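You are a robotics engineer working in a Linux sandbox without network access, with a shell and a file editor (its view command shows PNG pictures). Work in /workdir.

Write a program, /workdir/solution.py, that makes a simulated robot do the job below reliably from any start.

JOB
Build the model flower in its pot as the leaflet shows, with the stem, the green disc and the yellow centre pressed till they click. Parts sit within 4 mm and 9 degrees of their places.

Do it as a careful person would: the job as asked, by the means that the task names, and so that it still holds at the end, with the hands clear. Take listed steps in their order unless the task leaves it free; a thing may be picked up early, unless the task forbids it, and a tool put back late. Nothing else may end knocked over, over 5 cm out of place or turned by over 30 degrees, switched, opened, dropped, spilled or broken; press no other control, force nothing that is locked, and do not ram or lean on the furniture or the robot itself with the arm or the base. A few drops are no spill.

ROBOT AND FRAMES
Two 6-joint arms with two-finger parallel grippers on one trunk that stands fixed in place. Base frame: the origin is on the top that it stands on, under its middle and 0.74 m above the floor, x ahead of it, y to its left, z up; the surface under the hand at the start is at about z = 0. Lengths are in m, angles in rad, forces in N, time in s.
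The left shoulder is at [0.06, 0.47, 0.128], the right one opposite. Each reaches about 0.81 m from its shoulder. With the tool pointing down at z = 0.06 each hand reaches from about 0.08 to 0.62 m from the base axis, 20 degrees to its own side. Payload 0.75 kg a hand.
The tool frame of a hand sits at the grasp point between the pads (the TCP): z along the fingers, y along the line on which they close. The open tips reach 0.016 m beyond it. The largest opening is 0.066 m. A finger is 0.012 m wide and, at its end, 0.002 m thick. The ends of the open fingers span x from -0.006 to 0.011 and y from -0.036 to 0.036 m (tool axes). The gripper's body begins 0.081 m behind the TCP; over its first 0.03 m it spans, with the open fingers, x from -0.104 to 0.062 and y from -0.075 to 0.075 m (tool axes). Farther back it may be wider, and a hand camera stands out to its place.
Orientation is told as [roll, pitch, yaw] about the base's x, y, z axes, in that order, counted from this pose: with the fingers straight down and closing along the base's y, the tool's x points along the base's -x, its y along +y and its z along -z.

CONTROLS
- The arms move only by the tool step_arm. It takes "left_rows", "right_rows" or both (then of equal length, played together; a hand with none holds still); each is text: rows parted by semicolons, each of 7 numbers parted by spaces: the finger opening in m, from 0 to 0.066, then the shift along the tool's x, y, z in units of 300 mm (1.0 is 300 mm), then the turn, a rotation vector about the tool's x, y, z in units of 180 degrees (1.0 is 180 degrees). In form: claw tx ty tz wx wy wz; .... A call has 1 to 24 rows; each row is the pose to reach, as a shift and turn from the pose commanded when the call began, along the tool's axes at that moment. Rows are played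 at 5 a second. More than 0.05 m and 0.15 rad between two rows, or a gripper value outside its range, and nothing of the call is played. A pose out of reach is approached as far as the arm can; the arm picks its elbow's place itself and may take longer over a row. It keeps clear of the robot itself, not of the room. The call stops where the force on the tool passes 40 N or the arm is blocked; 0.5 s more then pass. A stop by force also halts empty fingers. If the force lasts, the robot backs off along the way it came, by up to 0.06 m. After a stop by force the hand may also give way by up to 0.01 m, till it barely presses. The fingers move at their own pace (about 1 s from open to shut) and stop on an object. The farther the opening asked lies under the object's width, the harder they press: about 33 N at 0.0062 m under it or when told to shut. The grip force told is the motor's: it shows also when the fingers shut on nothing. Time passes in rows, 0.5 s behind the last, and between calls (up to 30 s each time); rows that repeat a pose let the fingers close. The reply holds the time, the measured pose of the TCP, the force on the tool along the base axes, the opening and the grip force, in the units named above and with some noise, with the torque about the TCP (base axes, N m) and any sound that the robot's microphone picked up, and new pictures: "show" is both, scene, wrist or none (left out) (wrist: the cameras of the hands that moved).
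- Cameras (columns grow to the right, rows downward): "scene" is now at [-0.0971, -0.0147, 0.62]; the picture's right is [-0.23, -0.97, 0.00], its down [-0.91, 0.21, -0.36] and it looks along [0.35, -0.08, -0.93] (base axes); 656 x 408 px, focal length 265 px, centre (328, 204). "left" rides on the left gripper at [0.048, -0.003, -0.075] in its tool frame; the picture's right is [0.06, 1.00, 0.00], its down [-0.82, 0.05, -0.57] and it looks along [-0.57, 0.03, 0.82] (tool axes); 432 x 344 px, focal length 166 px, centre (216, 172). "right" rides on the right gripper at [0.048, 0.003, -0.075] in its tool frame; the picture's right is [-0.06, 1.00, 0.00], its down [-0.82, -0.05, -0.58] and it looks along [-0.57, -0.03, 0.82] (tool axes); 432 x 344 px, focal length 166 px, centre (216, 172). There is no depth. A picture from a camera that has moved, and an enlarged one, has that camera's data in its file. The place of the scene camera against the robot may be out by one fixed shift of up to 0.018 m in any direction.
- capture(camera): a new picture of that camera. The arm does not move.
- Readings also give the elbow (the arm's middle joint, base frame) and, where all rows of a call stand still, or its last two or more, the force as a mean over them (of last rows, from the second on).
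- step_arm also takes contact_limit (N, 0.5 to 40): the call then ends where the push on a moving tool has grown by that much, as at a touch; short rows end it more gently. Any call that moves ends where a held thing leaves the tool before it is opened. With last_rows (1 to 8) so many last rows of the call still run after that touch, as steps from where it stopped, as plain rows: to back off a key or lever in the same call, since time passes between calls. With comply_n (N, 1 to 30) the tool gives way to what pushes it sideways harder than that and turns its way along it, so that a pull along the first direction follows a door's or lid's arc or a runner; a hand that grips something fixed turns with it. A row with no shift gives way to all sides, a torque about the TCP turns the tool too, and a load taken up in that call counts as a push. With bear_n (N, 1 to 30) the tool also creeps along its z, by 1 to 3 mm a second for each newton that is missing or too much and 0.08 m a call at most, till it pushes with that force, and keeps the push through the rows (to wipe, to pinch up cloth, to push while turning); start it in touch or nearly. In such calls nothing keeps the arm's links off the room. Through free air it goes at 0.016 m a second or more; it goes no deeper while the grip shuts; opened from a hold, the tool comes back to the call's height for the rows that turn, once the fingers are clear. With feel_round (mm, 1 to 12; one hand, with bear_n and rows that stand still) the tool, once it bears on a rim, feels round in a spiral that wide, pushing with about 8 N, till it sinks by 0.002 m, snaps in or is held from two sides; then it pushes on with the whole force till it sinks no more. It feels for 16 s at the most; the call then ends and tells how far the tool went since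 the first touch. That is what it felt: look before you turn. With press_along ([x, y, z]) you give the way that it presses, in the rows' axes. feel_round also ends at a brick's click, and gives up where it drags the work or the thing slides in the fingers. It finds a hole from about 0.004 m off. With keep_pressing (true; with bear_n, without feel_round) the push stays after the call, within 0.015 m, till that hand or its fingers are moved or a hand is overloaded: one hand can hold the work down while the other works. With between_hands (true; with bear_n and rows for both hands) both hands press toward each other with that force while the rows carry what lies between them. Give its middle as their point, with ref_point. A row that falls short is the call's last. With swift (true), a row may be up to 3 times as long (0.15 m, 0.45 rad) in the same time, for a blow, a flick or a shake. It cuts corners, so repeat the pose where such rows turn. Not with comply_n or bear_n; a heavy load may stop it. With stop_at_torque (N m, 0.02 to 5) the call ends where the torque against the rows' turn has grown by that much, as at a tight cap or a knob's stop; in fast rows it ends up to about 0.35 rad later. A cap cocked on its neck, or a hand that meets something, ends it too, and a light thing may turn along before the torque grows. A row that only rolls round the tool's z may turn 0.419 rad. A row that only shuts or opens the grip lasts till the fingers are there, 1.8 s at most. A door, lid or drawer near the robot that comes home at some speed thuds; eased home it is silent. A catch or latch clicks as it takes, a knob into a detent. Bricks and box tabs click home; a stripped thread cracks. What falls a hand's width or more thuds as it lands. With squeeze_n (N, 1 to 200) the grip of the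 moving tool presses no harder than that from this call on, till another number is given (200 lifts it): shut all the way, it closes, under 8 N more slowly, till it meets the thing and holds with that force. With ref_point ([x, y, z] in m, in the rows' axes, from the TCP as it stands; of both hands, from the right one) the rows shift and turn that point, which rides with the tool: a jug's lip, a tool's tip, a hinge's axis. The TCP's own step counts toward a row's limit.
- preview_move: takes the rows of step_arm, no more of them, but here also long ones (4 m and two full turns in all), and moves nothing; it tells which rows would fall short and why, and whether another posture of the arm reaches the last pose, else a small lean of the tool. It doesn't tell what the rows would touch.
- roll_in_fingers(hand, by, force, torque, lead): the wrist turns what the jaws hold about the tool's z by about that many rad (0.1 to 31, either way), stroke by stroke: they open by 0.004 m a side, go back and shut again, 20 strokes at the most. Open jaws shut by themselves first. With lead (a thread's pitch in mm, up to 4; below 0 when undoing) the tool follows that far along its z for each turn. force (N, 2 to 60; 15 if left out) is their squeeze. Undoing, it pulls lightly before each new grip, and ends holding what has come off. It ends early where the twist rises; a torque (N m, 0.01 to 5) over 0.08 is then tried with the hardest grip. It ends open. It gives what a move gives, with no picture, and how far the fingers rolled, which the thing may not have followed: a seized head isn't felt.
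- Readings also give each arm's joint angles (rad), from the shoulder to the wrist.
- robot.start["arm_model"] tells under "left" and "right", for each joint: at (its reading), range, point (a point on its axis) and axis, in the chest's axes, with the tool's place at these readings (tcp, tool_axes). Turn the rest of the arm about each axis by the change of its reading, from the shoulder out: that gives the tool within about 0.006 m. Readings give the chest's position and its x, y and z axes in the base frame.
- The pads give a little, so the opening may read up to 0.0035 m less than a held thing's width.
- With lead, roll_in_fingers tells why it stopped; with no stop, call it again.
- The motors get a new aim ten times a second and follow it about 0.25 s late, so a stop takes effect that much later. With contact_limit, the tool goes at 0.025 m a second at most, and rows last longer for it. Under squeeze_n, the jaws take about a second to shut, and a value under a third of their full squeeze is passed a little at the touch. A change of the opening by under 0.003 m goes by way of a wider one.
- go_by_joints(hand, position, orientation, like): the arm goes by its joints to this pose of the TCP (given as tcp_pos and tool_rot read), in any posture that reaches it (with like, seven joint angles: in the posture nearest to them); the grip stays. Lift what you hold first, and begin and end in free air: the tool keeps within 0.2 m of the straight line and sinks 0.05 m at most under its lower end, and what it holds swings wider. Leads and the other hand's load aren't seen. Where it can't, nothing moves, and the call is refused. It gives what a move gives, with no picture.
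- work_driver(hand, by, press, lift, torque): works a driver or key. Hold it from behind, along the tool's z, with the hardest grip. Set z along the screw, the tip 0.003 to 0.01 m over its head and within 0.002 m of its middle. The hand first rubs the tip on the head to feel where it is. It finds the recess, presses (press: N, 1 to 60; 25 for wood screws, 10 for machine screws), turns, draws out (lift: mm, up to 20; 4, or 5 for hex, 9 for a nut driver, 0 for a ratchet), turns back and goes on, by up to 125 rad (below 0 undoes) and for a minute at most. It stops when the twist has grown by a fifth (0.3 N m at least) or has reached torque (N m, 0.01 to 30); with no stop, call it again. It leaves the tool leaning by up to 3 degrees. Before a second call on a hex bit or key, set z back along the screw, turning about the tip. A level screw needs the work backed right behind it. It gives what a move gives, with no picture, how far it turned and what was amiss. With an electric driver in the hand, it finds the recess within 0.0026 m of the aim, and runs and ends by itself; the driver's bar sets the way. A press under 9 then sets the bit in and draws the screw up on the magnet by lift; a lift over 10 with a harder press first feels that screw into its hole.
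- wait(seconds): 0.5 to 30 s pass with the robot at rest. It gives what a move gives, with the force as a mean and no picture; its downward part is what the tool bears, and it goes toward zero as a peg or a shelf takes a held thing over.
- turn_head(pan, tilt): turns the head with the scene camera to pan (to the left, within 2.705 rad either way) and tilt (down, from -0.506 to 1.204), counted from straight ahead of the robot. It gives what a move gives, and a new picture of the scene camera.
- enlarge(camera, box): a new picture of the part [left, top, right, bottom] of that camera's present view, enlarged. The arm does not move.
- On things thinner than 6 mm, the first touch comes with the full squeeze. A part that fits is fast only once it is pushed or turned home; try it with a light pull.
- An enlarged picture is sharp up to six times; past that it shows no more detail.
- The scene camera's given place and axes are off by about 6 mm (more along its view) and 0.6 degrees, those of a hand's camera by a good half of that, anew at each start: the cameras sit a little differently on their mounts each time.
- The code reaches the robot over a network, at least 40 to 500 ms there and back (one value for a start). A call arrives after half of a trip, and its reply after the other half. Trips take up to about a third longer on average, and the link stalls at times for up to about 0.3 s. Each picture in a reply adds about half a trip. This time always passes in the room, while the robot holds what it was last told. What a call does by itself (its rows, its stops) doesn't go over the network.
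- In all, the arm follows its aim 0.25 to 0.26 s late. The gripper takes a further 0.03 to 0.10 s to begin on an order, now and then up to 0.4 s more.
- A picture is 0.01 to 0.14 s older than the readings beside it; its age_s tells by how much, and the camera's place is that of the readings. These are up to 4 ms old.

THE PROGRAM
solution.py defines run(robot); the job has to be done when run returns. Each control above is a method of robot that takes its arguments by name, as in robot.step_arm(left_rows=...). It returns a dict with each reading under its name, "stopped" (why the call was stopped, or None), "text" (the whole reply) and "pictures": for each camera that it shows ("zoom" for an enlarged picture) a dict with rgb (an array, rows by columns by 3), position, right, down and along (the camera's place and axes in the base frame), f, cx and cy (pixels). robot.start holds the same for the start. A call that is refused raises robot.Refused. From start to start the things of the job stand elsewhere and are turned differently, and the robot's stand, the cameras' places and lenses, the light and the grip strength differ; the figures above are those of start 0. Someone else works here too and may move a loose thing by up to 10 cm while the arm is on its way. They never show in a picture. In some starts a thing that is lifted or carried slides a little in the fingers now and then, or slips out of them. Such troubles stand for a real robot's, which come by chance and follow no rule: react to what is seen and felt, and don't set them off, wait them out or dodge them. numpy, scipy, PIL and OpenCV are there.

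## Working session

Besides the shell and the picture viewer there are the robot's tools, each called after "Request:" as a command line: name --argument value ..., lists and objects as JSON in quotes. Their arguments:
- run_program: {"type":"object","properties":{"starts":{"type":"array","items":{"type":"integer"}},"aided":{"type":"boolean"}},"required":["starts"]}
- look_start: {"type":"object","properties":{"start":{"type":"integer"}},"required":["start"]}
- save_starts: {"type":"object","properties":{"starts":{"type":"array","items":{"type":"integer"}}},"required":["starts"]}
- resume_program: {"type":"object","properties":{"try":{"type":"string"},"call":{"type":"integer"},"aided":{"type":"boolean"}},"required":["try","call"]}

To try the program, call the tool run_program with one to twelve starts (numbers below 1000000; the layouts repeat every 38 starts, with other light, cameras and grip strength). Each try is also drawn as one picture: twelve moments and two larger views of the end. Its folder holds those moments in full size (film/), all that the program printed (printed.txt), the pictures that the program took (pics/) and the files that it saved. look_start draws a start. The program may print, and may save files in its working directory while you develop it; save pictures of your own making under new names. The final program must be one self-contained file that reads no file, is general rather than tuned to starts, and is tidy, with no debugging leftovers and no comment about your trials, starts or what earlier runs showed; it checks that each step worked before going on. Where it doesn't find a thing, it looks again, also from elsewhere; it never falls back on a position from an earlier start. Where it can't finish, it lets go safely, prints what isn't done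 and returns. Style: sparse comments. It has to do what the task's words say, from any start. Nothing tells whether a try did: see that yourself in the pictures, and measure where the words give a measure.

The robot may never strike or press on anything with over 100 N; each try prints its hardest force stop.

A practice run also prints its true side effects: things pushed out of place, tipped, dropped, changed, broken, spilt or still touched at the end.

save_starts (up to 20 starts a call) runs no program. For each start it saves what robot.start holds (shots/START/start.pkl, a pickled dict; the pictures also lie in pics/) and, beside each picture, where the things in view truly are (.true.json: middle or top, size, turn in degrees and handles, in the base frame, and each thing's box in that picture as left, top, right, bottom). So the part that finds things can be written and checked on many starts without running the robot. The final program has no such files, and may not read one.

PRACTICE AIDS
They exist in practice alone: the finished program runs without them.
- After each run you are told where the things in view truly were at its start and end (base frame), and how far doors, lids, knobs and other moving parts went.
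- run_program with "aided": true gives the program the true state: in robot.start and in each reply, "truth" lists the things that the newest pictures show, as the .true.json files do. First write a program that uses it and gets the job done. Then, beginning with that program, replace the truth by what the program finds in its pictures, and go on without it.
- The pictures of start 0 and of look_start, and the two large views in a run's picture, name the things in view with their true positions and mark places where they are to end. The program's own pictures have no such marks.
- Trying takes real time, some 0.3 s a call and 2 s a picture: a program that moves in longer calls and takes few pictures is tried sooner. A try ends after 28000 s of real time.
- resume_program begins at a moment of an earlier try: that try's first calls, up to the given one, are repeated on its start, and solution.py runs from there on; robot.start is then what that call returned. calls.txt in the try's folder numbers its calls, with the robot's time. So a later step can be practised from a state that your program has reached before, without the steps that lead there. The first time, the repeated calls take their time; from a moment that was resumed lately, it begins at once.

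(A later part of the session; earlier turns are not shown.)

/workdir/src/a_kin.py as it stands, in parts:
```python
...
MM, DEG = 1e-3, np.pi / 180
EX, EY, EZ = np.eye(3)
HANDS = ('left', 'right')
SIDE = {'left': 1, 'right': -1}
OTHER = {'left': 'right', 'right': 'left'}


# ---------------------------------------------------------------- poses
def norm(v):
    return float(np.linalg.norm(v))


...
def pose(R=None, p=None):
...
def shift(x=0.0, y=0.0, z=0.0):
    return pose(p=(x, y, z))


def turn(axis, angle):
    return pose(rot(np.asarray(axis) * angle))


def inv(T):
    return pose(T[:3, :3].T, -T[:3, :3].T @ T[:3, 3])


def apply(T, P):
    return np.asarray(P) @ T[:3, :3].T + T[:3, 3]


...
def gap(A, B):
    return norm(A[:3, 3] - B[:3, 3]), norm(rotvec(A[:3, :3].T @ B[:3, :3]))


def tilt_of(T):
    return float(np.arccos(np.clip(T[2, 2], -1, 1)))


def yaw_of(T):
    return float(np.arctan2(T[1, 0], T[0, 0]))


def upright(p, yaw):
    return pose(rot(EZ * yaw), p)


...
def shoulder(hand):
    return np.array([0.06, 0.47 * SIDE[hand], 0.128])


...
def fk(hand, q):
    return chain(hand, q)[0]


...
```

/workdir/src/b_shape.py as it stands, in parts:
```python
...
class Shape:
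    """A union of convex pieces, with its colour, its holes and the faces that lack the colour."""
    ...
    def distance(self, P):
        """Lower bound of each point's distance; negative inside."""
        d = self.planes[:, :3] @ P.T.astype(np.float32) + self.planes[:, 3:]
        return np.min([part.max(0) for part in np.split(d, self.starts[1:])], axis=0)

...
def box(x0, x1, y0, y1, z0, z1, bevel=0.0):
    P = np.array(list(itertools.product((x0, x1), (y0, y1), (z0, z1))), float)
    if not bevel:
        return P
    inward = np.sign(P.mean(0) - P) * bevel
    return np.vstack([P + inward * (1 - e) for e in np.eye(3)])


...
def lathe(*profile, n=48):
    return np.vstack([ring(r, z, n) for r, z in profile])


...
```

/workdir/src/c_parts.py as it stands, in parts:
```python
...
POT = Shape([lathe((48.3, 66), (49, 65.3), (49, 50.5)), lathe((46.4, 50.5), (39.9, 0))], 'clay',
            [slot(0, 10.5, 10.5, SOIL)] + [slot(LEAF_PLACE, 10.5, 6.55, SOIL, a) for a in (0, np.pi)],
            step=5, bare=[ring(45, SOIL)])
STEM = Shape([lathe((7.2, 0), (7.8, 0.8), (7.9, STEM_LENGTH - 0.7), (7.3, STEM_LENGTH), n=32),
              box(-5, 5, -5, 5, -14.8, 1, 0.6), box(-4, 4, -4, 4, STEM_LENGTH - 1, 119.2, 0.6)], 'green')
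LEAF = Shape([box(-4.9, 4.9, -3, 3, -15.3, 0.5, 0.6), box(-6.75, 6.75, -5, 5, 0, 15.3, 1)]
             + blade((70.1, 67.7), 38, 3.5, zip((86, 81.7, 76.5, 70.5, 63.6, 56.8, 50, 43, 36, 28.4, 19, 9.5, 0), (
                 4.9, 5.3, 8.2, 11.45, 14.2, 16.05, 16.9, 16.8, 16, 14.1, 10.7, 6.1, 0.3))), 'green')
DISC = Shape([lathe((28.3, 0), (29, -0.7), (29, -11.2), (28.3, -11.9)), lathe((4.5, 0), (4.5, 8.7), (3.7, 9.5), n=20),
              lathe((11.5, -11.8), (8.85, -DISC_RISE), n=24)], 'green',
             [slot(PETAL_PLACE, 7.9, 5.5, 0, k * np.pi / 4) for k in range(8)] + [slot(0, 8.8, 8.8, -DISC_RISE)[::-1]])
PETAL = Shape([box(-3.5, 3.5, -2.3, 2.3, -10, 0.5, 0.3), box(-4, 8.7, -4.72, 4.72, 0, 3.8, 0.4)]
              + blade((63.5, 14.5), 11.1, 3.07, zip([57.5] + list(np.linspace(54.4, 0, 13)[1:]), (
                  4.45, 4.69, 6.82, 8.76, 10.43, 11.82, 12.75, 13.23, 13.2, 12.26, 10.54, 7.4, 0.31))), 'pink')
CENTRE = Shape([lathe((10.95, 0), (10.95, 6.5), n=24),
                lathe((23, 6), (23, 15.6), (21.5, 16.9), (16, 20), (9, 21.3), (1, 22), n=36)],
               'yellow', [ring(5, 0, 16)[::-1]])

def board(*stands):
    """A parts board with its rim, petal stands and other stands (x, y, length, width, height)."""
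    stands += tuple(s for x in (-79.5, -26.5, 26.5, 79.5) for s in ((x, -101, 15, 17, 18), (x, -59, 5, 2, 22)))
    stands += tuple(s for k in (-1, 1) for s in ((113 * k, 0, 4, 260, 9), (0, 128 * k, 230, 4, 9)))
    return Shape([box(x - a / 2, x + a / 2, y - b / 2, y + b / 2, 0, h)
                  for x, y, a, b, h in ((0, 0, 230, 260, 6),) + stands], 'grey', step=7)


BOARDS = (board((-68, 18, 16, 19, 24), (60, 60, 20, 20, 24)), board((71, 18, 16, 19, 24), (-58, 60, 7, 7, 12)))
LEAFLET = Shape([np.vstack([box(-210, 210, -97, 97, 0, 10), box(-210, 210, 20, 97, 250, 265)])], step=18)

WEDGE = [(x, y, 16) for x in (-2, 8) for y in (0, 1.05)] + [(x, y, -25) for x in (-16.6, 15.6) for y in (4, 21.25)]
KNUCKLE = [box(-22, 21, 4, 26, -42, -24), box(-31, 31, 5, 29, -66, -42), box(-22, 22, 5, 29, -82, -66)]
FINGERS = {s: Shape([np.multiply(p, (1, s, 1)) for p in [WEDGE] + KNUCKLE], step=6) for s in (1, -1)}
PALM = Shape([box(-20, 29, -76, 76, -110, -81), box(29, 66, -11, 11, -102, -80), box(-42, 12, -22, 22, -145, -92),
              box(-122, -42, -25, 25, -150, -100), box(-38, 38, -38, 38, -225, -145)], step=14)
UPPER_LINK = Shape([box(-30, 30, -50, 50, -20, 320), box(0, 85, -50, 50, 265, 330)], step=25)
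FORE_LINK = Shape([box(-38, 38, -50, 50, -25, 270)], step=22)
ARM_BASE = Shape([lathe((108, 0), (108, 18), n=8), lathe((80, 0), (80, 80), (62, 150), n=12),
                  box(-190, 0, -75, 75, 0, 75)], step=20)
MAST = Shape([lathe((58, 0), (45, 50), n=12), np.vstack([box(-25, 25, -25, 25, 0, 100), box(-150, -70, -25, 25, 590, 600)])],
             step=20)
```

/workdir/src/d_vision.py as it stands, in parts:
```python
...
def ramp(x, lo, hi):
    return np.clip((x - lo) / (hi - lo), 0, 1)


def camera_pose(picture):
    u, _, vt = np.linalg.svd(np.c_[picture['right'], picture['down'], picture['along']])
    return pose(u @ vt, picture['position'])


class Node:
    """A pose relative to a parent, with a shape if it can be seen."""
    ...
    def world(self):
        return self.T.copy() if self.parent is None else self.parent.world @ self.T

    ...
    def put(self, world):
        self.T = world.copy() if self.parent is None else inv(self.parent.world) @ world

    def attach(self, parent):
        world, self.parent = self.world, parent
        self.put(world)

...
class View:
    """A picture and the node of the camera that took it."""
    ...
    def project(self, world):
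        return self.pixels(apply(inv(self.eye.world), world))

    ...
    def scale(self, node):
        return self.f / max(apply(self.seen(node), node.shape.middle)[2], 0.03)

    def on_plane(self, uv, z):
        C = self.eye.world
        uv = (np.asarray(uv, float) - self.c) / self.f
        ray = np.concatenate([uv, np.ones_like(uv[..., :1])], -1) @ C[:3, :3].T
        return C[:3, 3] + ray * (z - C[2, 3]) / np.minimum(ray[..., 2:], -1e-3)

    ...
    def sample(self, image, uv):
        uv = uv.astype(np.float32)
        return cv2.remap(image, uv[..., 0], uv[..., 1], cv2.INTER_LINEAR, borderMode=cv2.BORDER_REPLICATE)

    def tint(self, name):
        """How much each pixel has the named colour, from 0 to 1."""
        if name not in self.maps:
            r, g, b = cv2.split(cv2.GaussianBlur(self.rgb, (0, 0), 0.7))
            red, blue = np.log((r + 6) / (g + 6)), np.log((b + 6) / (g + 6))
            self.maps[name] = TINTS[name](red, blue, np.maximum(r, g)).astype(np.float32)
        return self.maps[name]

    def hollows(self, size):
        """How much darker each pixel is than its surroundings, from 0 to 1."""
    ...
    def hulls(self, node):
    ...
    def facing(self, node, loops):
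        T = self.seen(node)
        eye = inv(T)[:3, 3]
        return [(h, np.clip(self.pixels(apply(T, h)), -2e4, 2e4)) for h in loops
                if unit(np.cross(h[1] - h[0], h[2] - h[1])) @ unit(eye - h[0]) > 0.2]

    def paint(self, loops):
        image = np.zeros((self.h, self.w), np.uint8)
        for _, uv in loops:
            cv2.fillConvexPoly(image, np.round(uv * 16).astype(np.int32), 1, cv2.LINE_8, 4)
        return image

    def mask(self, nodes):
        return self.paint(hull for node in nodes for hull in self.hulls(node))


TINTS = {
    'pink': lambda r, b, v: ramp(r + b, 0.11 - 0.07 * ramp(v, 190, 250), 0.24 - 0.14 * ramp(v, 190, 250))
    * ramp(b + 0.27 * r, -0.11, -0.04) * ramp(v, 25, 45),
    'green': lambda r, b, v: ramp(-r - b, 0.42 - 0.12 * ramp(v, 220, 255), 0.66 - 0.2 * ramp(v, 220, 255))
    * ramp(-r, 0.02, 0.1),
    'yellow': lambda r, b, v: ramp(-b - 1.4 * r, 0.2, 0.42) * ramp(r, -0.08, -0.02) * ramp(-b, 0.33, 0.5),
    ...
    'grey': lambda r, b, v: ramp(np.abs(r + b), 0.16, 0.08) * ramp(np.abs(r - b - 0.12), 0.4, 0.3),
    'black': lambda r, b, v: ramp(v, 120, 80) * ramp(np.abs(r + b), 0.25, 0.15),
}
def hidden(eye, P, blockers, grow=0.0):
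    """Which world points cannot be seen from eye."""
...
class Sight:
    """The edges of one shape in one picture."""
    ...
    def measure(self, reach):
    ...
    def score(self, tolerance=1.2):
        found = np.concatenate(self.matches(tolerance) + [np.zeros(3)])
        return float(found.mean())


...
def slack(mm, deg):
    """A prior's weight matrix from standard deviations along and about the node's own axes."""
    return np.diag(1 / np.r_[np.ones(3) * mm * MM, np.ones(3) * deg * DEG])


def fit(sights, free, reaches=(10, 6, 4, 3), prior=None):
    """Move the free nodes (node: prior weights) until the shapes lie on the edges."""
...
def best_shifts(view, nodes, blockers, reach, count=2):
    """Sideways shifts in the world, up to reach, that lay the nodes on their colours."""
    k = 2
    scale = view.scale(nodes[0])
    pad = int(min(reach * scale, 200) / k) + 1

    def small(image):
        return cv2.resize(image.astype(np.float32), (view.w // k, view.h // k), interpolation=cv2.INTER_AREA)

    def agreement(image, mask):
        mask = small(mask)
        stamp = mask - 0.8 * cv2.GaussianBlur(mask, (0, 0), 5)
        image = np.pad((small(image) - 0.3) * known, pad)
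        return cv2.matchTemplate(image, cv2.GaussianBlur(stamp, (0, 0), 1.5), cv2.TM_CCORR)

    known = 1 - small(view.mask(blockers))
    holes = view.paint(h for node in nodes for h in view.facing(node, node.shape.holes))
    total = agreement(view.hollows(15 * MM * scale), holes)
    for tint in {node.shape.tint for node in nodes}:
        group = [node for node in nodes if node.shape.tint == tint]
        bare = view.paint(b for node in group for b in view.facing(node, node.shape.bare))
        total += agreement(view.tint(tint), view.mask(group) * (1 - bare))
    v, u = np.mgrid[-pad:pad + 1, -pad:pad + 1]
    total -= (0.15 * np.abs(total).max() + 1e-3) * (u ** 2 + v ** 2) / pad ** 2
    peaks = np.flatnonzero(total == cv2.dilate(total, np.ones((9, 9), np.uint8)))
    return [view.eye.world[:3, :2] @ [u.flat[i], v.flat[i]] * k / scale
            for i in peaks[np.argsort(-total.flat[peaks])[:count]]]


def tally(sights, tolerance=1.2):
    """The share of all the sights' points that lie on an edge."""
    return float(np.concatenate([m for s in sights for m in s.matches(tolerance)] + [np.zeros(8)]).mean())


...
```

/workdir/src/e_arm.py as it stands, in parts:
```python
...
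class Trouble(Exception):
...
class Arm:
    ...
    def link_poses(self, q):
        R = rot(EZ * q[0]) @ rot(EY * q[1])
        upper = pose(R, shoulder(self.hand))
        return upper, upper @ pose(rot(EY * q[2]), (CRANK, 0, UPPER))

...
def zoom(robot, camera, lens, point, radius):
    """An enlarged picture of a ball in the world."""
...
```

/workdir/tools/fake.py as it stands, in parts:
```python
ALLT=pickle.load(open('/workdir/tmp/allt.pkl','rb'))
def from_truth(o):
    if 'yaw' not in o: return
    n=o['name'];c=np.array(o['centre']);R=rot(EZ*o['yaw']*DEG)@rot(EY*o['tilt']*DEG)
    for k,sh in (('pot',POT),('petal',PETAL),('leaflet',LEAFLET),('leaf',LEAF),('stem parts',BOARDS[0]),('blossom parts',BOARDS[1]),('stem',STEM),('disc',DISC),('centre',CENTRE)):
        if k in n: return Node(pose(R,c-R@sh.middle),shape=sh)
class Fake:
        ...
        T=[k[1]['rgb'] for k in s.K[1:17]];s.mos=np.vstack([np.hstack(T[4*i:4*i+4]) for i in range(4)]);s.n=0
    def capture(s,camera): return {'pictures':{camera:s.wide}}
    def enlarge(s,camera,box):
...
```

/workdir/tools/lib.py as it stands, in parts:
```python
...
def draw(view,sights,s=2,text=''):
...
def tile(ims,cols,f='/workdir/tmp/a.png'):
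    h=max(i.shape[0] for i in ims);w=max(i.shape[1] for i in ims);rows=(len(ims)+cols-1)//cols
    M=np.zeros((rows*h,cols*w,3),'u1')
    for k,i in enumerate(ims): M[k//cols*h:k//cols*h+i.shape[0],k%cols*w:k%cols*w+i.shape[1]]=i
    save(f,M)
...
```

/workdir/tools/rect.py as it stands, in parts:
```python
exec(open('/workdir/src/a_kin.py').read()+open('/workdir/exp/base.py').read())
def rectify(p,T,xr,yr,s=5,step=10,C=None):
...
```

View /workdir/tmp/a.png

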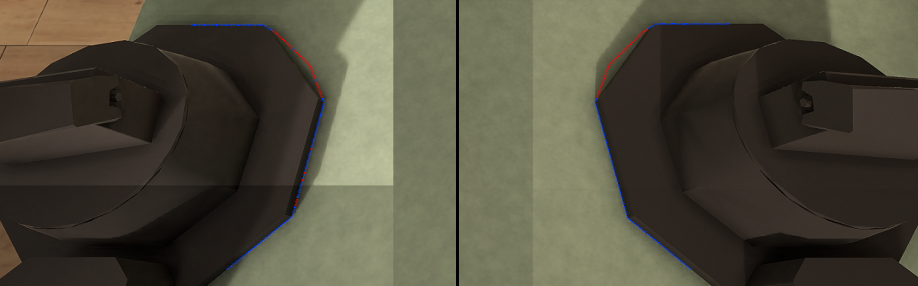

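```bash
cd /workdir && python - <<'E'
s=open('src/c_parts.py').read()
i=s.index("LEAFLET = ");j=s.index("WEDGE =")
s=s[:i]+"""LEAFLET = Shape([np.vstack([box(-210, 210, -97, 97, 0, 6), box(-210, 210, 52, 60, 260, 265)])], 'paper', step=18)

"""+s[j:]
s=s.replace("""FINGERS = {s: Shape([np.multiply(p, (1, s, 1)) for p in [WEDGE] + KNUCKLE], step=6) for s in (1, -1)}
""","""PAD = box(-6, 9, 0, 2, -8, 16)
TIPS, FINGERS, JAWS = ({s: Shape([np.multiply(p, (1, s, 1)) for p in pieces], 'black', step=6) for s in (1, -1)}
                       for pieces in ([WEDGE], [WEDGE] + KNUCKLE, [PAD, WEDGE] + KNUCKLE))
""")
i=s.index("ARM_BASE = ");j=s.index("MAST =")
s=s[:i]+"""PLATE = Shape([[(x, s * y, z) for x, y in ((98.5, 48.3), (42, 102), (-42, 102), (-89, 55.5))
                for s in (1, -1) for z in (0, 18)]], 'black', step=12)
TURRET = Shape([lathe((80, 18), (80, 80), (62, 150), n=12), box(-190, -60, -64, 64, 0, 75)], step=20)
"""+s[j:]
s=s.replace('''def board(''','''NAMES = {STEM: 'stem', LEAF: 'leaf', DISC: 'disc', PETAL: 'petal', CENTRE: 'centre'}
COUNTS = {STEM: 1, LEAF: 2, DISC: 1, PETAL: 8, CENTRE: 1}
# The ways a part can lie, as (roll, pitch); the usual one comes first.
RESTS = {shape: [turn(EX, roll * DEG) @ turn(EY, pitch * DEG) for roll, pitch in ways] for shape, ways in {
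    STEM: ((0, 90), (0, 0)),
    LEAF: ((0, 50), (180, 34), (75, 42), (-75, 42)),
    DISC: ((0, 0), (0, 42), (0, 90), (0, 160)),
    PETAL: ((0, 18), (180, 8), (85, 12), (-85, 12), (45, 16), (-45, 16)),
    CENTRE: ((0, 0), (0, 26), (0, 90), (0, 180))}.items()}


def board(''').replace("""[::-1]])


NAMES""","""[::-1]])
NAMES""")
open('src/c_parts.py','w').write(s)

s=open('src/d_vision.py').read()
s=s.replace("""    'black': lambda""","""    'paper': lambda r, b, v: ramp(np.abs(r + b), 0.16, 0.08) * ramp(v, 135, 170),
    'black': lambda""")
s=s.replace("""    def tint(self, name):""","""    def shrunk(self, k):
        rgb = cv2.resize(self.rgb[:self.h // k * k, :self.w // k * k], None, fx=1 / k, fy=1 / k,
                         interpolation=cv2.INTER_AREA)
        cx, cy = (self.c + 0.5) / k
        return View({'rgb': rgb, 'f': self.f / k, 'cx': cx, 'cy': cy}, self.eye)

    def overhead(self, cell=0.004):
        \"\"\"The table as this camera would see it when looking straight down.\"\"\"
        x, y = np.mgrid[FAR:NEAR:-cell, WIDE:-WIDE:-cell]
        rgb = self.sample(self.rgb, self.project(np.stack([x, y, 0 * x], -1)))
        p = self.eye.world[:3, 3]
        return View({'rgb': rgb, 'f': p[2] / cell, 'cx': (WIDE - p[1]) / cell + 0.5, 'cy': (FAR - p[0]) / cell + 0.5},
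                    Node(pose(-np.c_[EY, EX, EZ], p)))

    def tint(self, name):""")
s=s.replace("""        return self.paint(hull for node in nodes for hull in self.hulls(node))
""","""        return self.paint(hull for node in nodes for hull in self.hulls(node))

    def coloured(self, nodes):
        return self.mask(nodes) * (1 - self.paint(b for node in nodes for b in self.facing(node, node.shape.bare)))

    def holes(self, nodes):
        return self.paint(hole for node in nodes for hole in self.facing(node, node.shape.holes))
""")
s=s.replace("""    holes = view.paint(h for node in nodes for h in view.facing(node, node.shape.holes))
    total = agreement(view.hollows(15 * MM * scale), holes)
""","""    total = agreement(view.hollows(15 * MM * scale), view.holes(nodes))
""").replace("""        group = [node for node in nodes if node.shape.tint == tint]
        bare = view.paint(b for node in group for b in view.facing(node, node.shape.bare))
        total += agreement(view.tint(tint), view.mask(group) * (1 - bare))
""","""        total += agreement(view.tint(tint), view.coloured([node for node in nodes if node.shape.tint == tint]))
""")
open('src/d_vision.py','w').write(s)
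s=open('src/a_kin.py').read()
s=s.replace("""OTHER = {'left': 'right', 'right': 'left'}
""","""OTHER = {'left': 'right', 'right': 'left'}
NEAR, FAR, WIDE = -0.13, 0.69, 0.62
""")
open('src/a_kin.py','w').write(s)
E
cat > src/g_survey.py <<'E'


# ---------------------------------------------------------------- finding things

LEVEL = slack([10, 10, 0.01], [0.01, 0.01, 4])


def grown(mask, pixels):
    return cv2.dilate(mask, cv2.getStructuringElement(cv2.MORPH_ELLIPSE, (2 * int(pixels) + 1,) * 2))


def lay(view, nodes, T, gains):
    """Slide the first node level from T to where the nodes cover the most gain; gives the gain and the pose."""
    nodes[0].put(T)
    masks = [view.holes(nodes) if tint == 'holes' else view.coloured([n for n in nodes if n.shape.tint == tint])
             for tint in gains]
    x, y, w, h = cv2.boundingRect(sum(masks))
    if not w:
        return 0.0, T
    total = sum(cv2.filter2D(gain, -1, mask[y:y + h, x:x + w].astype(np.float32), borderType=cv2.BORDER_CONSTANT)
                for gain, mask in zip(gains.values(), masks))
    _, best, _, at = cv2.minMaxLoc(total)
    middle = nodes[0].middle
    moved = view.on_plane(view.project(middle) + at - (x + w // 2, y + h // 2), middle[2])
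    return best, pose(p=moved - middle) @ T


def resting(shape, R, point):
    """The shape turned by R, lying on the point."""
    low = apply(R, shape.points)[:, 2].min()
    if shape is STEM and tilt_of(R) < 0.1:
        low = point[2] - 8 * MM
    return pose(p=point - np.r_[apply(R, shape.middle)[:2], low]) @ R


def guesses(view, shape, point, blockers):
    """Rough poses, best first, of a part that shows as the patch of its colour nearest to the point."""
    node = Node(pose(p=point - shape.middle), shape=shape)
    view = view.shrunk(max(round(1.3 * MM * view.scale(node)), 1))
    known = 1 - view.mask(blockers)
    tint = view.tint(shape.tint) * known
    solid = cv2.morphologyEx((tint > 0.5).astype(np.uint8), cv2.MORPH_OPEN, np.ones((2, 2), np.uint8))
    labels = cv2.connectedComponents(grown(solid, 4))[1]
    v, u = np.nonzero(solid)
    if len(u) < 20:
        return []
    away = np.linalg.norm(np.c_[u, v] - view.project(point), axis=1) / view.scale(node)
    patch = labels == np.argmax(np.bincount(labels[v, u], np.exp(-(away / 0.025) ** 2)))
    gains = {shape.tint: ((tint * patch - 0.45) * known).astype(np.float32)}
    if shape.holes:
        gains['holes'] = view.hollows(15 * MM * view.scale(node)) * patch
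    found = []
    for R in RESTS[shape]:
        tries = [lay(view, [node], resting(shape, turn(EZ, yaw * DEG) @ R, point), gains) for yaw in range(0, 360, 10)]
        best = max(range(36), key=lambda k: tries[k][0])
        found += [tries[best], max((tries[best - k] for k in range(12, 25)), key=lambda t: t[0])]
    return sorted(found, key=lambda t: -t[0])


def coverage(view, node, blockers):
    """The share of a shape that is in view, and the share of that which has its colour."""
    P = apply(node.world, node.shape.dots)
    uv = view.project(P)
    shown = view.inside(uv) & ~hidden(view.eye.world[:3, 3], P, [b for b in blockers if b is not node], 2 * MM)
    if not shown.any():
        return 0.0, 0.0
    return shown.mean(), view.sample(grown(view.tint(node.shape.tint), 1), uv[None, shown]).mean()


class Bench:
    """What stands where on the table."""

    def __init__(self, robot, arms):
        self.robot, self.arms = robot, arms
        self.mast = Node(shape=MAST)
        self.leaflet, self.pot = Node(shape=LEAFLET), Node(shape=POT)
        self.boards = [Node(shape=shape) for shape in BOARDS]
        self.loose, self.built = [], []
        picture = robot.turn_head(pan=0.0, tilt=1.04)['pictures']['scene']
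        self.scene = View(picture, Node(camera_pose(picture)))

    @property
    def things(self):
        return [self.mast, self.leaflet, self.pot] + self.boards + self.built + self.loose

    @property
    def blockers(self):
        return [node for node in self.things if node not in self.boards] + [n for a in self.arms for n in a.base]

    @property
    def limbs(self):
        return [node for arm in self.arms for node in arm.body + arm.load]

    def look(self, point, radius):
        return zoom(self.robot, 'scene', self.scene, point, radius)

    def overview(self):
        return View(self.robot.capture(camera='scene')['pictures']['scene'], self.scene.eye)

    def calibrate(self):
        """Place the scene camera by the plates under the arms, then by the boards as well."""
        pivot = Node(shift(0.1))
        self.scene.eye.attach(pivot)
        sights = [Sight(self.look(plate.middle * [1, 0.92, 0], 0.1), plate, [turret], 8 * MM)
                  for plate, turret in (arm.base for arm in self.arms)]
        given = {pivot: pivot.T}
        fit(sights, {pivot: slack(20, 0.4)}, (50, 35, 20, 10, 5, 3))
        self.find_furniture(self.overview())
        sights += [Sight(self.look(board.middle, 0.16), board, self.limbs) for board in self.boards]
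        fit(sights, {pivot: slack(20, 0.4), **dict.fromkeys(self.boards, LEVEL)}, prior=given)
        self.scene.eye.attach(None)

    def find_furniture(self, view):
        top = view.overhead()
        front = [self.mast] + self.limbs + [node for arm in self.arms for node in arm.base]
        for node, x, side in ((self.leaflet, 0.55, 0), (self.boards[0], 0.3, 1), (self.boards[1], 0.3, -1)):
            gain = (top.tint(node.shape.tint) - 0.4) * (1 - top.mask(front))
            gain[:, side * (np.arange(top.w) - top.w / 2) > 15] = -0.4
            node.put(max((lay(top, [node], upright((x, 0.25 * side, 0), yaw * DEG), {node.shape.tint: gain})
                          for yaw in range(-120, -59, 3)), key=lambda t: t[0])[1])
            fit([Sight(view, node, front)], {node: LEVEL}, (6, 4, 3))
            front = front + [node]

    def find_pot(self, view):
        pot, group = self.pot, [self.pot] + self.built
        before = pot.T
        top = view.overhead()
        for _ in range(2):
            gain, pot.T = lay(top, [pot], pot.T, {'clay': (top.tint('clay') - 0.25) * (1 - top.mask([self.leaflet]))})
        if gain < 40:
            pot.T = before
            raise Trouble('the pot is not in view')
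        close = self.look(pot.middle + EZ * 0.04, 0.12)
        if gap(before, pot.T)[0] < 0.008:
            pot.T = before
        else:
            small = close.shrunk(2)
            gains = {node.shape.tint: small.tint(node.shape.tint) - 0.4 for node in group}
            gains['holes'] = 2 * small.hollows(15 * MM * small.scale(pot))
            pot.T = max([lay(small, group, T, gains) for T in [pot.T @ turn(EZ, a * DEG) for a in range(0, 360, 6)]],
                        key=lambda t: t[0])[1]
        fit([Sight(close, node, self.blockers + self.limbs) for node in group], {pot: LEVEL})

    def landing(self, view, uv):
        """Where the ray through a pixel first meets something, and what that is."""
        P = np.array([view.on_plane(uv, z) for z in np.arange(0.21, -MM, -2 * MM)])
        hits = [(np.argmax(inside), node) for node in self.boards + [self.pot] + self.built
                for inside in [node.shape.distance(apply(inv(node.world), P)) < MM] if inside.any()]
        index, node = min(hits, key=lambda hit: hit[0], default=(-1, None))
        return P[index], node

    def settle(self, part, eye):
        """Move a part along the line of sight until it lies on what is under it."""
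        P = apply(part.world, part.shape.dots)
        ray = eye.world[:3, 3] - part.middle
        under = [n for n in self.boards + [self.pot] + self.built
                 if norm(n.middle - part.middle) < n.shape.radius + part.shape.radius]

        def cost(d):
            sunk = min([P[:, 2].min() + d[2]] + [n.shape.distance(apply(inv(n.world), P + d)).min() for n in under])
            return d[2] - 4 * min(sunk, 0)

        if part.shape is STEM and tilt_of(part.world) < 0.3:
            move = ray / ray[2] * (8 * MM - P[:, 2].min())
        else:
            move = min((ray / ray[2] * z for z in np.arange(-25, 25, 0.5) * MM), key=cost)
        part.put(pose(p=move) @ part.world)

    def missing(self, shape):
        held = [part for arm in self.arms for part in arm.load]
        return COUNTS[shape] - sum(part.shape is shape for part in self.loose + self.built + held)

    def discover(self, view, look, front):
        """Add the parts that show in the view and are not known yet."""
        for tint in ('green', 'pink', 'yellow'):
            spent = np.zeros((view.h, view.w), np.uint8)
            for _ in range(14):
                shapes = [shape for shape in COUNTS if shape.tint == tint and self.missing(shape) > 0]
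                known = [n for n in self.blockers if n.shape.tint == tint] + front + [self.leaflet]
                left = (view.tint(tint) > 0.5) & (grown(view.mask(known) | view.coloured([self.pot]), 2) + spent == 0)
                count, labels, stats, middles = cv2.connectedComponentsWithStats(left.astype(np.uint8))
                if count < 2 or not shapes:
                    break
                best = 1 + np.argmax(stats[1:, cv2.CC_STAT_AREA])
                point, support = self.landing(view, middles[best])
                if stats[best, cv2.CC_STAT_AREA] * (norm(point - view.eye.world[:3, 3]) / view.f) ** 2 < 80 * MM ** 2:
                    break
                blockers = [node for node in self.blockers if node is not support] + front
                if not (NEAR < point[0] < FAR and abs(point[1]) < WIDE
                        and self.recognise(look(point, 0.085), shapes, point, blockers)):
                    spent |= labels == best

    def recognise(self, view, shapes, point, blockers):
        options = sorted(((gain, T, shape) for shape in shapes for gain, T in guesses(view, shape, point, blockers)),
                         key=lambda o: -o[0])
        fits = []
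        for gain, T, shape in options[:6]:
            if gain > max(0.7 * options[0][0], 15):
                part = Node(T, shape=shape)
                sight = Sight(view, part, blockers)
                fit([sight], {part: freedom(part)}, (10, 6, 3))
                fits.append((sight.score() + gain / options[0][0], part))
        if not fits:
            return False
        part = max(fits, key=lambda f: f[0])[1]
        if coverage(view, part, blockers)[1] < 0.6:
            return False
        self.settle(part, view.eye)
        self.loose.append(part)
        return True

    def survey(self):
        view = self.overview()
        self.find_furniture(view)
        self.find_pot(view)
        for part in list(self.loose):
            shown, tinted = coverage(view, part, self.blockers + self.limbs)
            if shown > 0.25 and tinted < 0.7:
                self.loose.remove(part)
        self.discover(view, self.look, self.limbs)

    def pin_down(self, part, shots):
        """Fix a part's pose from the scene camera and the hand's pictures (view, fingers); gives the match."""
        point = part.middle * [1, 1, 0] + EZ * apply(part.world, part.shape.points)[:, 2].min()
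        blockers = [node for node in self.blockers if node is not part]
        above = [node for node in blockers if node is not self.pot or point[2] < 0.05]
        scene = self.look(part.middle, part.shape.radius + 0.035)
        starts = [part.world] + [T for _, T in guesses(shots[0][0], part.shape, point, shots[0][1])[:3]
                                 + guesses(scene, part.shape, point, above + self.limbs)[:4]]
        if part.shape is STEM:
            starts = [T @ turn(EZ, a * DEG) for T in starts[:1 if tilt_of(part.world) < 0.3 else 3] for a in (0, 30, 60)]
        mounts = {view.eye.parent: view.eye.parent.T for view, _ in shots}
        sights = [Sight(scene, part, blockers + self.limbs)] + [Sight(v, part, blockers + f) for v, f in shots]
        middle, best = part.middle, (0, part.world)
        for k, T in enumerate(starts):
            if any(gap(T, other)[1] < 0.2 for other in starts[:k]):
                continue
            part.put(pose(p=middle - apply(T, part.shape.middle)) @ T)
            part.T[:3, 3] += best_shifts(scene, [part], above + self.limbs, 0.02)[0]
            for view, fingers in shots:
                view.eye.parent.put(mounts[view.eye.parent])
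                view.eye.parent.T[:3, 3] -= best_shifts(view, [part], fingers, 0.035)[0]
            fit(sights, {part: freedom(part), **dict.fromkeys(mounts, slack(6, 2.5))}, (16, 10, 6, 4, 3))
            best = max(best, (tally(sights), part.world), key=lambda b: b[0])
        part.put(best[1])
        self.settle(part, scene.eye)
        return best[0]


def freedom(part):
    if part.shape is STEM and tilt_of(part.world) < 0.3:
        return slack([5, 5, 1], [1, 1, 15])
    return slack(4, 12)
E
cat > tmp/t1.py <<'E'
exec(open('tools/lib.py').read());exec(open('tools/fake.py').read())
cams=pickle.load(open('tmp/cams.pkl','rb'))
class FA:
    def __init__(s,h,q):
        s.hand=h;s.base=[Node(pose(p=shoulder(h)*[1,1,0]),shape=sh) for sh in (PLATE,TURRET)];s.load=[]
        T=fk(h,q);s.body=[Node(t,shape=sh) for t,sh in zip((T,T@shift(y=.033),T@shift(y=-.033),*Arm.link_poses(s,q)),(PALM,FINGERS[1],FINGERS[-1],UPPER_LINK,FORE_LINK))]
def err(n,truth):
    c=[(norm(t.middle-n.middle),o) for o in truth for t in [from_truth(o)] if t and t.shape is n.shape]
    if not c: return None
    d,o=min(c,key=lambda c:c[0]);m={POT:180,STEM:90,DISC:45,CENTRE:1e-3}.get(n.shape,360)
    return round(d*1e3,1),round((yaw_of(n.world)/DEG-o['yaw']+m/2)%m-m/2),round(tilt_of(n.world)/DEG),o['tilt']
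def bench(st):
    r=Fake(st);r.turn_head=lambda **k:r.capture('scene');b=Bench(r,[FA(h,q) for h,q in zip(HANDS,r.q)]);b.calibrate();b.survey();return r,b
if __name__=='__main__':
  for st in map(int,sys.argv[1:]) if sys.argv[1:] else cams:
    t=time.time();r,b=bench(st);tr=r.truth+[o for o in ALLT[st] if 'leaflet' in o['name']]
    print(st,'t%.0f'%(time.time()-t),r.n,'cam',((b.scene.eye.T-cams[st])[:3,3]*1e3).round(1),[(err(n,tr) or [None])[:2] for n in [b.leaflet,b.pot]+b.boards],'miss',[b.missing(s) for s in COUNTS])
    print('   ',[(NAMES[n.shape],)+e for n in b.loose for e in [err(n,tr)] if e[0]>3 or abs(e[1])>8 or abs(e[2]-e[3])>8])
    I=[k for k in r.K if k[0]=='insp'];out=[];t=time.time()
    for k in dict.fromkeys(i[2]['k'] for i in I):
        T=from_truth(r.truth[k]);n=min((n for n in b.loose if n.shape is T.shape),key=lambda n:norm(n.middle-T.middle));shots=[]
        for i in I:
            if i[2]['k']==k:
                m=Node(i[2]['tool']);e=Node(camera_pose(i[1]));e.attach(m);shots.append((View(i[1],e),[Node(shift(y=s*.033),m,FINGERS[s]) for s in (1,-1)]))
        sc=b.pin_down(n,shots);out.append((round(sc,2),)+err(n,tr))
    print('   pin t%.0f'%(time.time()-t),out)
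E
python tmp/t1.py
```

```text
3 t9 19 cam [-1.9  0.9 -0.5] [(5.4, 0), (0.6, 0), (1.9, 0), (0.5, 0)] miss [0, 1, 0, 4, 0]
    [('stem', 8.1, -22, 0, 0)]
   pin t5 [(0.88, 0.9, 1, 66, 65), (0.89, 1.0, 1, 24, 24), (0.92, 0.7, 1, 24, 23), (0.79, 0.6, 0, 50, 50)]
5 t5 27 cam [ 0.5 -0.5  0.2] [[None], (0.3, -3), (312.7, 25), (281.4, 21)] miss [1, 2, 1, 8, 1]
    []Traceback (most recent call last):
  File "/workdir/tmp/t1.py", line 21, in <module>
    T=from_truth(r.truth[k]);n=min((n for n in b.loose if n.shape is T.shape),key=lambda n:norm(n.middle-T.middle));shots=[]
                               ~~~^^^^^^^^^^^^^^^^^^^^^^^^^^^^^^^^^^^^^^^^^^^^^^^^^^^^^^^^^^^^^^^^^^^^^^^^^^^^^^^^^
ValueError: min() iterable argument is empty
```

```bash
cd /workdir && cat > tmp/t2.py <<'E'
__name__='x';exec(open('tmp/t1.py').read())
A=[]
for st in map(int,sys.argv[1:]):
    r,b=bench(st);v=b.overview();S=[Sight(v,n) for n in b.things if n.shape.tint]
    for s in S: s.measure(3)
    A.append(draw(v,S,1));A.append((np.dstack([np.maximum(v.tint('pink'),v.tint('paper')*.5),np.maximum(v.tint('green'),v.tint('paper')*.5),v.tint('grey')])*255).astype('u1'))
tile(A,2)
E
rm -f tmp/a.png; python tmp/t2.py 3 5
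```

```text
(no output)
```

View /workdir/tmp/a.png

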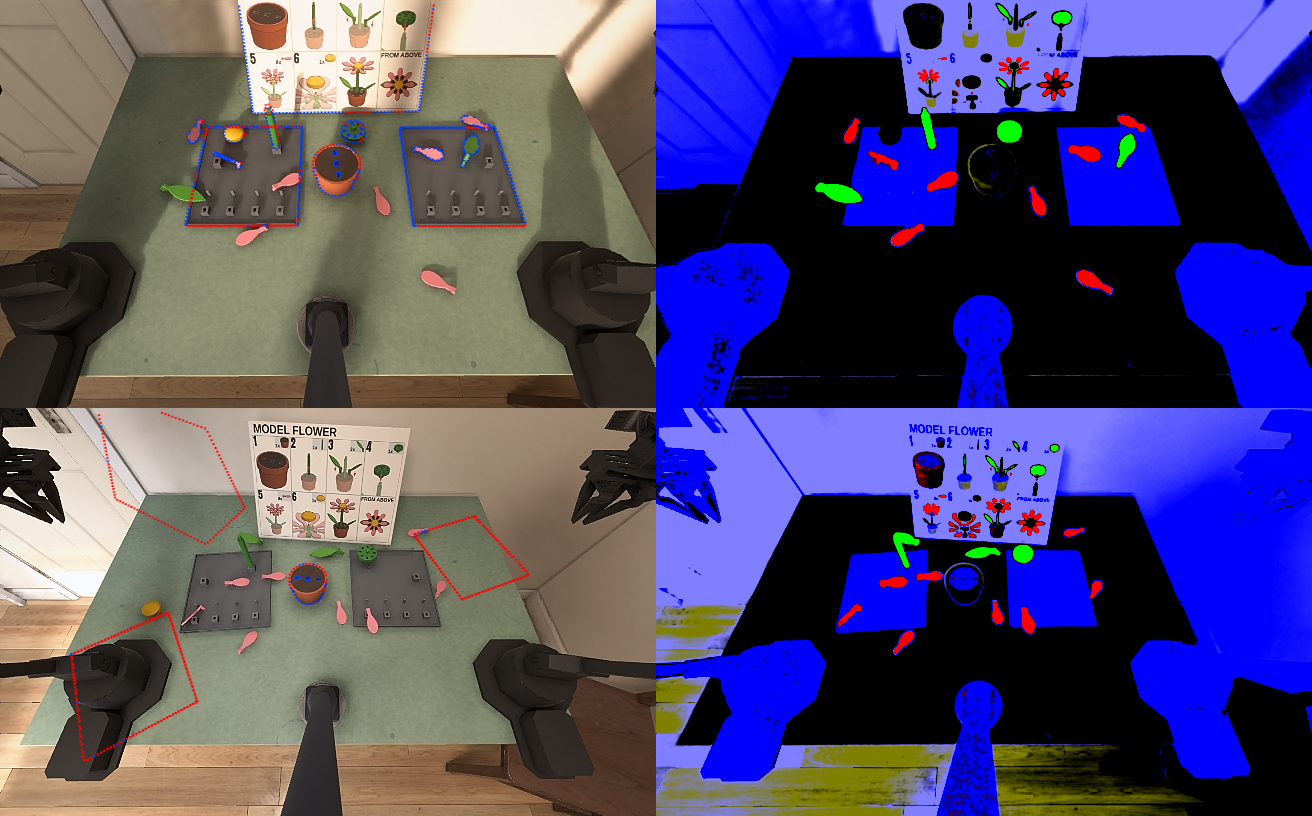

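```bash
cd /workdir && cat > tmp/m9.py <<'E'
exec(open('tools/lib.py').read());exec(open('tools/fake.py').read())
cams=pickle.load(open('tmp/cams.pkl','rb'))
for st in (5,22):
    r=Fake(st);v=View(r.wide,Node(cams[st]));g=v.tint('grey')*(v.rgb.max(2)<100);print(cams[st][:3,3])
    for row in (305,320,335,350,365,380,400):
        w=g[row,280:385].sum();print(row,round(w,1),[(apply(cams[st],np.r_[0,(row-v.c[1])/v.f,1]*v.f*d/w)*1e3).round()[[0,2]] for d in (.04,.05,.06)])
E
python tmp/m9.py; python - <<'E'
import cv2
im=cv2.imread('runs/021_start7/film.png');cv2.imwrite('tmp/a.png',im[600:800,700:1220])
E
```

```text
[-0.089 -0.007  0.614]
305 30.8 [array([-45., 257.]), array([-34., 168.]), array([-23.,  79.])]
320 25.8 [array([-57., 177.]), array([-49.,  68.]), array([-40., -41.])]
335 29.8 [array([-79., 225.]), array([-76., 128.]), array([-74.,  31.])]
350 34.2 [array([-96., 268.]), array([-97., 181.]), array([-99.,  95.])]
365 37.3 [array([-109.,  289.]), array([-114.,  208.]), array([-119.,  126.])]
380 41.5 [array([-120.,  314.]), array([-128.,  239.]), array([-135.,  165.])]
400 49.8 [array([-129.,  356.]), array([-139.,  292.]), array([-149.,  228.])]
[-0.084  0.01   0.62 ]
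305 26.3 [array([-32., 194.]), array([-19.,  88.]), array([ -6., -19.])]
320 15.9 [array([ -32., -100.]), array([ -19., -280.]), array([  -5., -460.])]
335 19.5 [array([-69.,  18.]), array([ -65., -133.]), array([ -61., -283.])]
350 23.8 [array([-94., 114.]), array([-96., -12.]), array([ -98., -138.])]
365 28.3 [array([-111.,  184.]), array([-118.,   75.]), array([-124.,  -34.])]
380 35.6 [array([-120.,  266.]), array([-129.,  177.]), array([-138.,   89.])]
400 32.5 [array([-146.,  221.]), array([-161.,  121.]), array([-176.,   21.])]
```

```bash
cd /workdir && python - <<'E'
s=open('src/c_parts.py').read()
i=s.index("MAST =")
s=s[:i]+"""MAST = Shape([lathe((58, 0), (45, 50), n=12), np.vstack([box(-35, 25, -26, 26, 0, 30), box(-220, -150, -26, 26, 390, 400)])],
             step=20)
HEAD = Shape([box(-250, -20, -70, 70, 540, 700)], step=30)
"""
open('src/c_parts.py','w').write(s)
s=open('src/g_survey.py').read()
s=s.replace("""        for node, x, side in ((self.leaflet, 0.55, 0), (self.boards[0], 0.3, 1), (self.boards[1], 0.3, -1)):
            gain = (top.tint(node.shape.tint) - 0.4) * (1 - top.mask(front))
            gain[:, side * (np.arange(top.w) - top.w / 2) > 15] = -0.4
            node.put(max((lay(top, [node], upright((x, 0.25 * side, 0), yaw * DEG), {node.shape.tint: gain})
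""","""        for node, x, y in ((self.leaflet, 0.55, 0), (self.boards[0], 0.3, 0.22), (self.boards[1], 0.3, -0.22)):
            gain = (top.tint(node.shape.tint) - 0.4) * (1 - top.mask(front))
            gain[:, np.abs(np.linspace(WIDE, -WIDE, top.w) - y) > node.shape.high[0] + 0.2] = -0.4
            node.put(max((lay(top, [node], upright((x, y, 0), yaw * DEG), {node.shape.tint: gain})
""")
open('src/g_survey.py','w').write(s)
E
python tmp/t1.py
```

```text
3 t9 18 cam [-1.9  1.  -0.5] [(5.4, 0), (0.6, 0), (4.3, 0), (5.0, 0)] miss [0, 0, 0, 0, 0]
    [('stem', 8.4, -21, 0, 0), ('petal', 6.3, 0, 173, 18)]
   pin t5 [(0.89, 1.0, 0, 66, 65), (0.9, 0.9, 1, 24, 24), (0.92, 0.6, 1, 24, 23), (0.87, 1.1, -1, 45, 46)]
5 t9 18 cam [0.7 0.3 0.4] [[None], (0.2, 0), (0.6, 0), (0.9, 0)] miss [0, 0, 0, 0, 0]
    [('stem', 8.2, -16, 0, 0), ('disc', 6.5, 0, 0, 0)]
   pin t5 [(0.87, 1.1, -2, 146, 146), (0.92, 2.4, -1, 55, 51), (0.89, 1.8, 0, 32, 30), (0.86, 1.4, -1, 23, 23)]
6 t8 18 cam [-1.1  0.8 -0.8] [(6.8, 0), (0.6, 0), (2.7, 0), (0.1, 0)] miss [0, 0, 0, 0, 0]
    [('leaf', 16.8, 2, 155, 50), ('stem', 0.6, -30, 1, 0), ('petal', 4.6, 0, 172, 18), ('petal', 16.6, -12, 93, 18), ('petal', 8.3, 0, 178, 18)]
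   pin t5 [(0.58, 0.7, -1, 171, 172), (0.91, 0.5, 0, 26, 23), (0.78, 3.5, 1, 44, 46), (0.9, 1.1, 0, 18, 18)]
9 t8 18 cam [-2.3 -0.8 -1. ] [(3.0, 0), (0.6, 0), (3.9, 0), (0.6, 0)] miss [0, 0, 0, 0, 0]
    [('stem', 5.8, -35, 1, 0), ('petal', 9.1, 0, 178, 18)]
   pin t4 [(0.88, 0.8, 1, 69, 69), (0.9, 1.2, 0, 80, 82), (0.92, 0.6, -1, 26, 23), (0.86, 0.8, 1, 53, 53)]
11 t8 18 cam [ 0.1 -0.  -0.1] [[None], (0.3, 0), (0.2, 0), (0.3, 0)] miss [0, 0, 0, 0, 0]
    [('leaf', 20.8, -30, 154, 58), ('stem', 6.6, -30, 0, 0), ('petal', 9.4, 0, 180, 18), ('petal', 5.2, 4, 82, 11)]
   pin t5 [(0.73, 0.8, 1, 171, 172), (0.92, 0.8, 1, 34, 34), (0.73, 3.1, 5, 66, 58), (0.88, 1.0, -1, 11, 11)]
22 t8 18 cam [ 2.3 -6.5  0.9] [(1.1, -1), (1.9, 0), (2.5, 0), (0.9, 0)] miss [0, 0, 0, 0, 0]
    [('stem', 5.0, -30, 1, 0), ('petal', 3.4, -1, 31, 29)]
   pin t4 [(0.76, 1.5, -1, 145, 146), (0.86, 2.4, 0, 29, 29), (0.79, 1.5, -1, 12, 10), (0.91, 2.0, -1, 24, 24)]
26 t8 18 cam [ 1.5 -3.3 -0.3] [[None], (1.2, 0), (1.3, 0), (1.0, 0)] miss [0, 0, 0, 0, 0]
    [('stem', 1.0, 43, 1, 0), ('petal', 18.2, 0, 161, 0)]
   pin t5 [(0.92, 0.6, -1, 89, 89), (0.85, 16.3, 0, 2, 0), (0.86, 1.4, 0, 69, 68), (0.86, 1.2, 1, 20, 18)]
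35 t7 18 cam [-0.4 -0.6 -0.4] [(4.7, 0), (0.2, 0), (0.5, 0), (2.2, 0)] miss [0, 0, 0, 0, 0]
    [('disc', 6.1, 0, 0, 0), ('leaf', 3.4, 7, 70, 63)]
   pin t5 [(0.84, 0.4, -1, 171, 172), (0.9, 0.6, -1, 63, 63), (0.89, 0.9, -1, 30, 30), (0.94, 0.9, 1, 29, 27)]
37 t7 18 cam [-2.7 -2.2 -0.8] [(6.6, 0), (0.8, 0), (4.0, 0), (0.5, 0)] miss [0, 0, 0, 0, 0]
    []
   pin t4 [(0.79, 0.8, 1, 146, 146), (0.89, 1.4, -1, 59, 59), (0.84, 1.2, 0, 19, 18), (0.88, 1.0, -1, 19, 18)]
```

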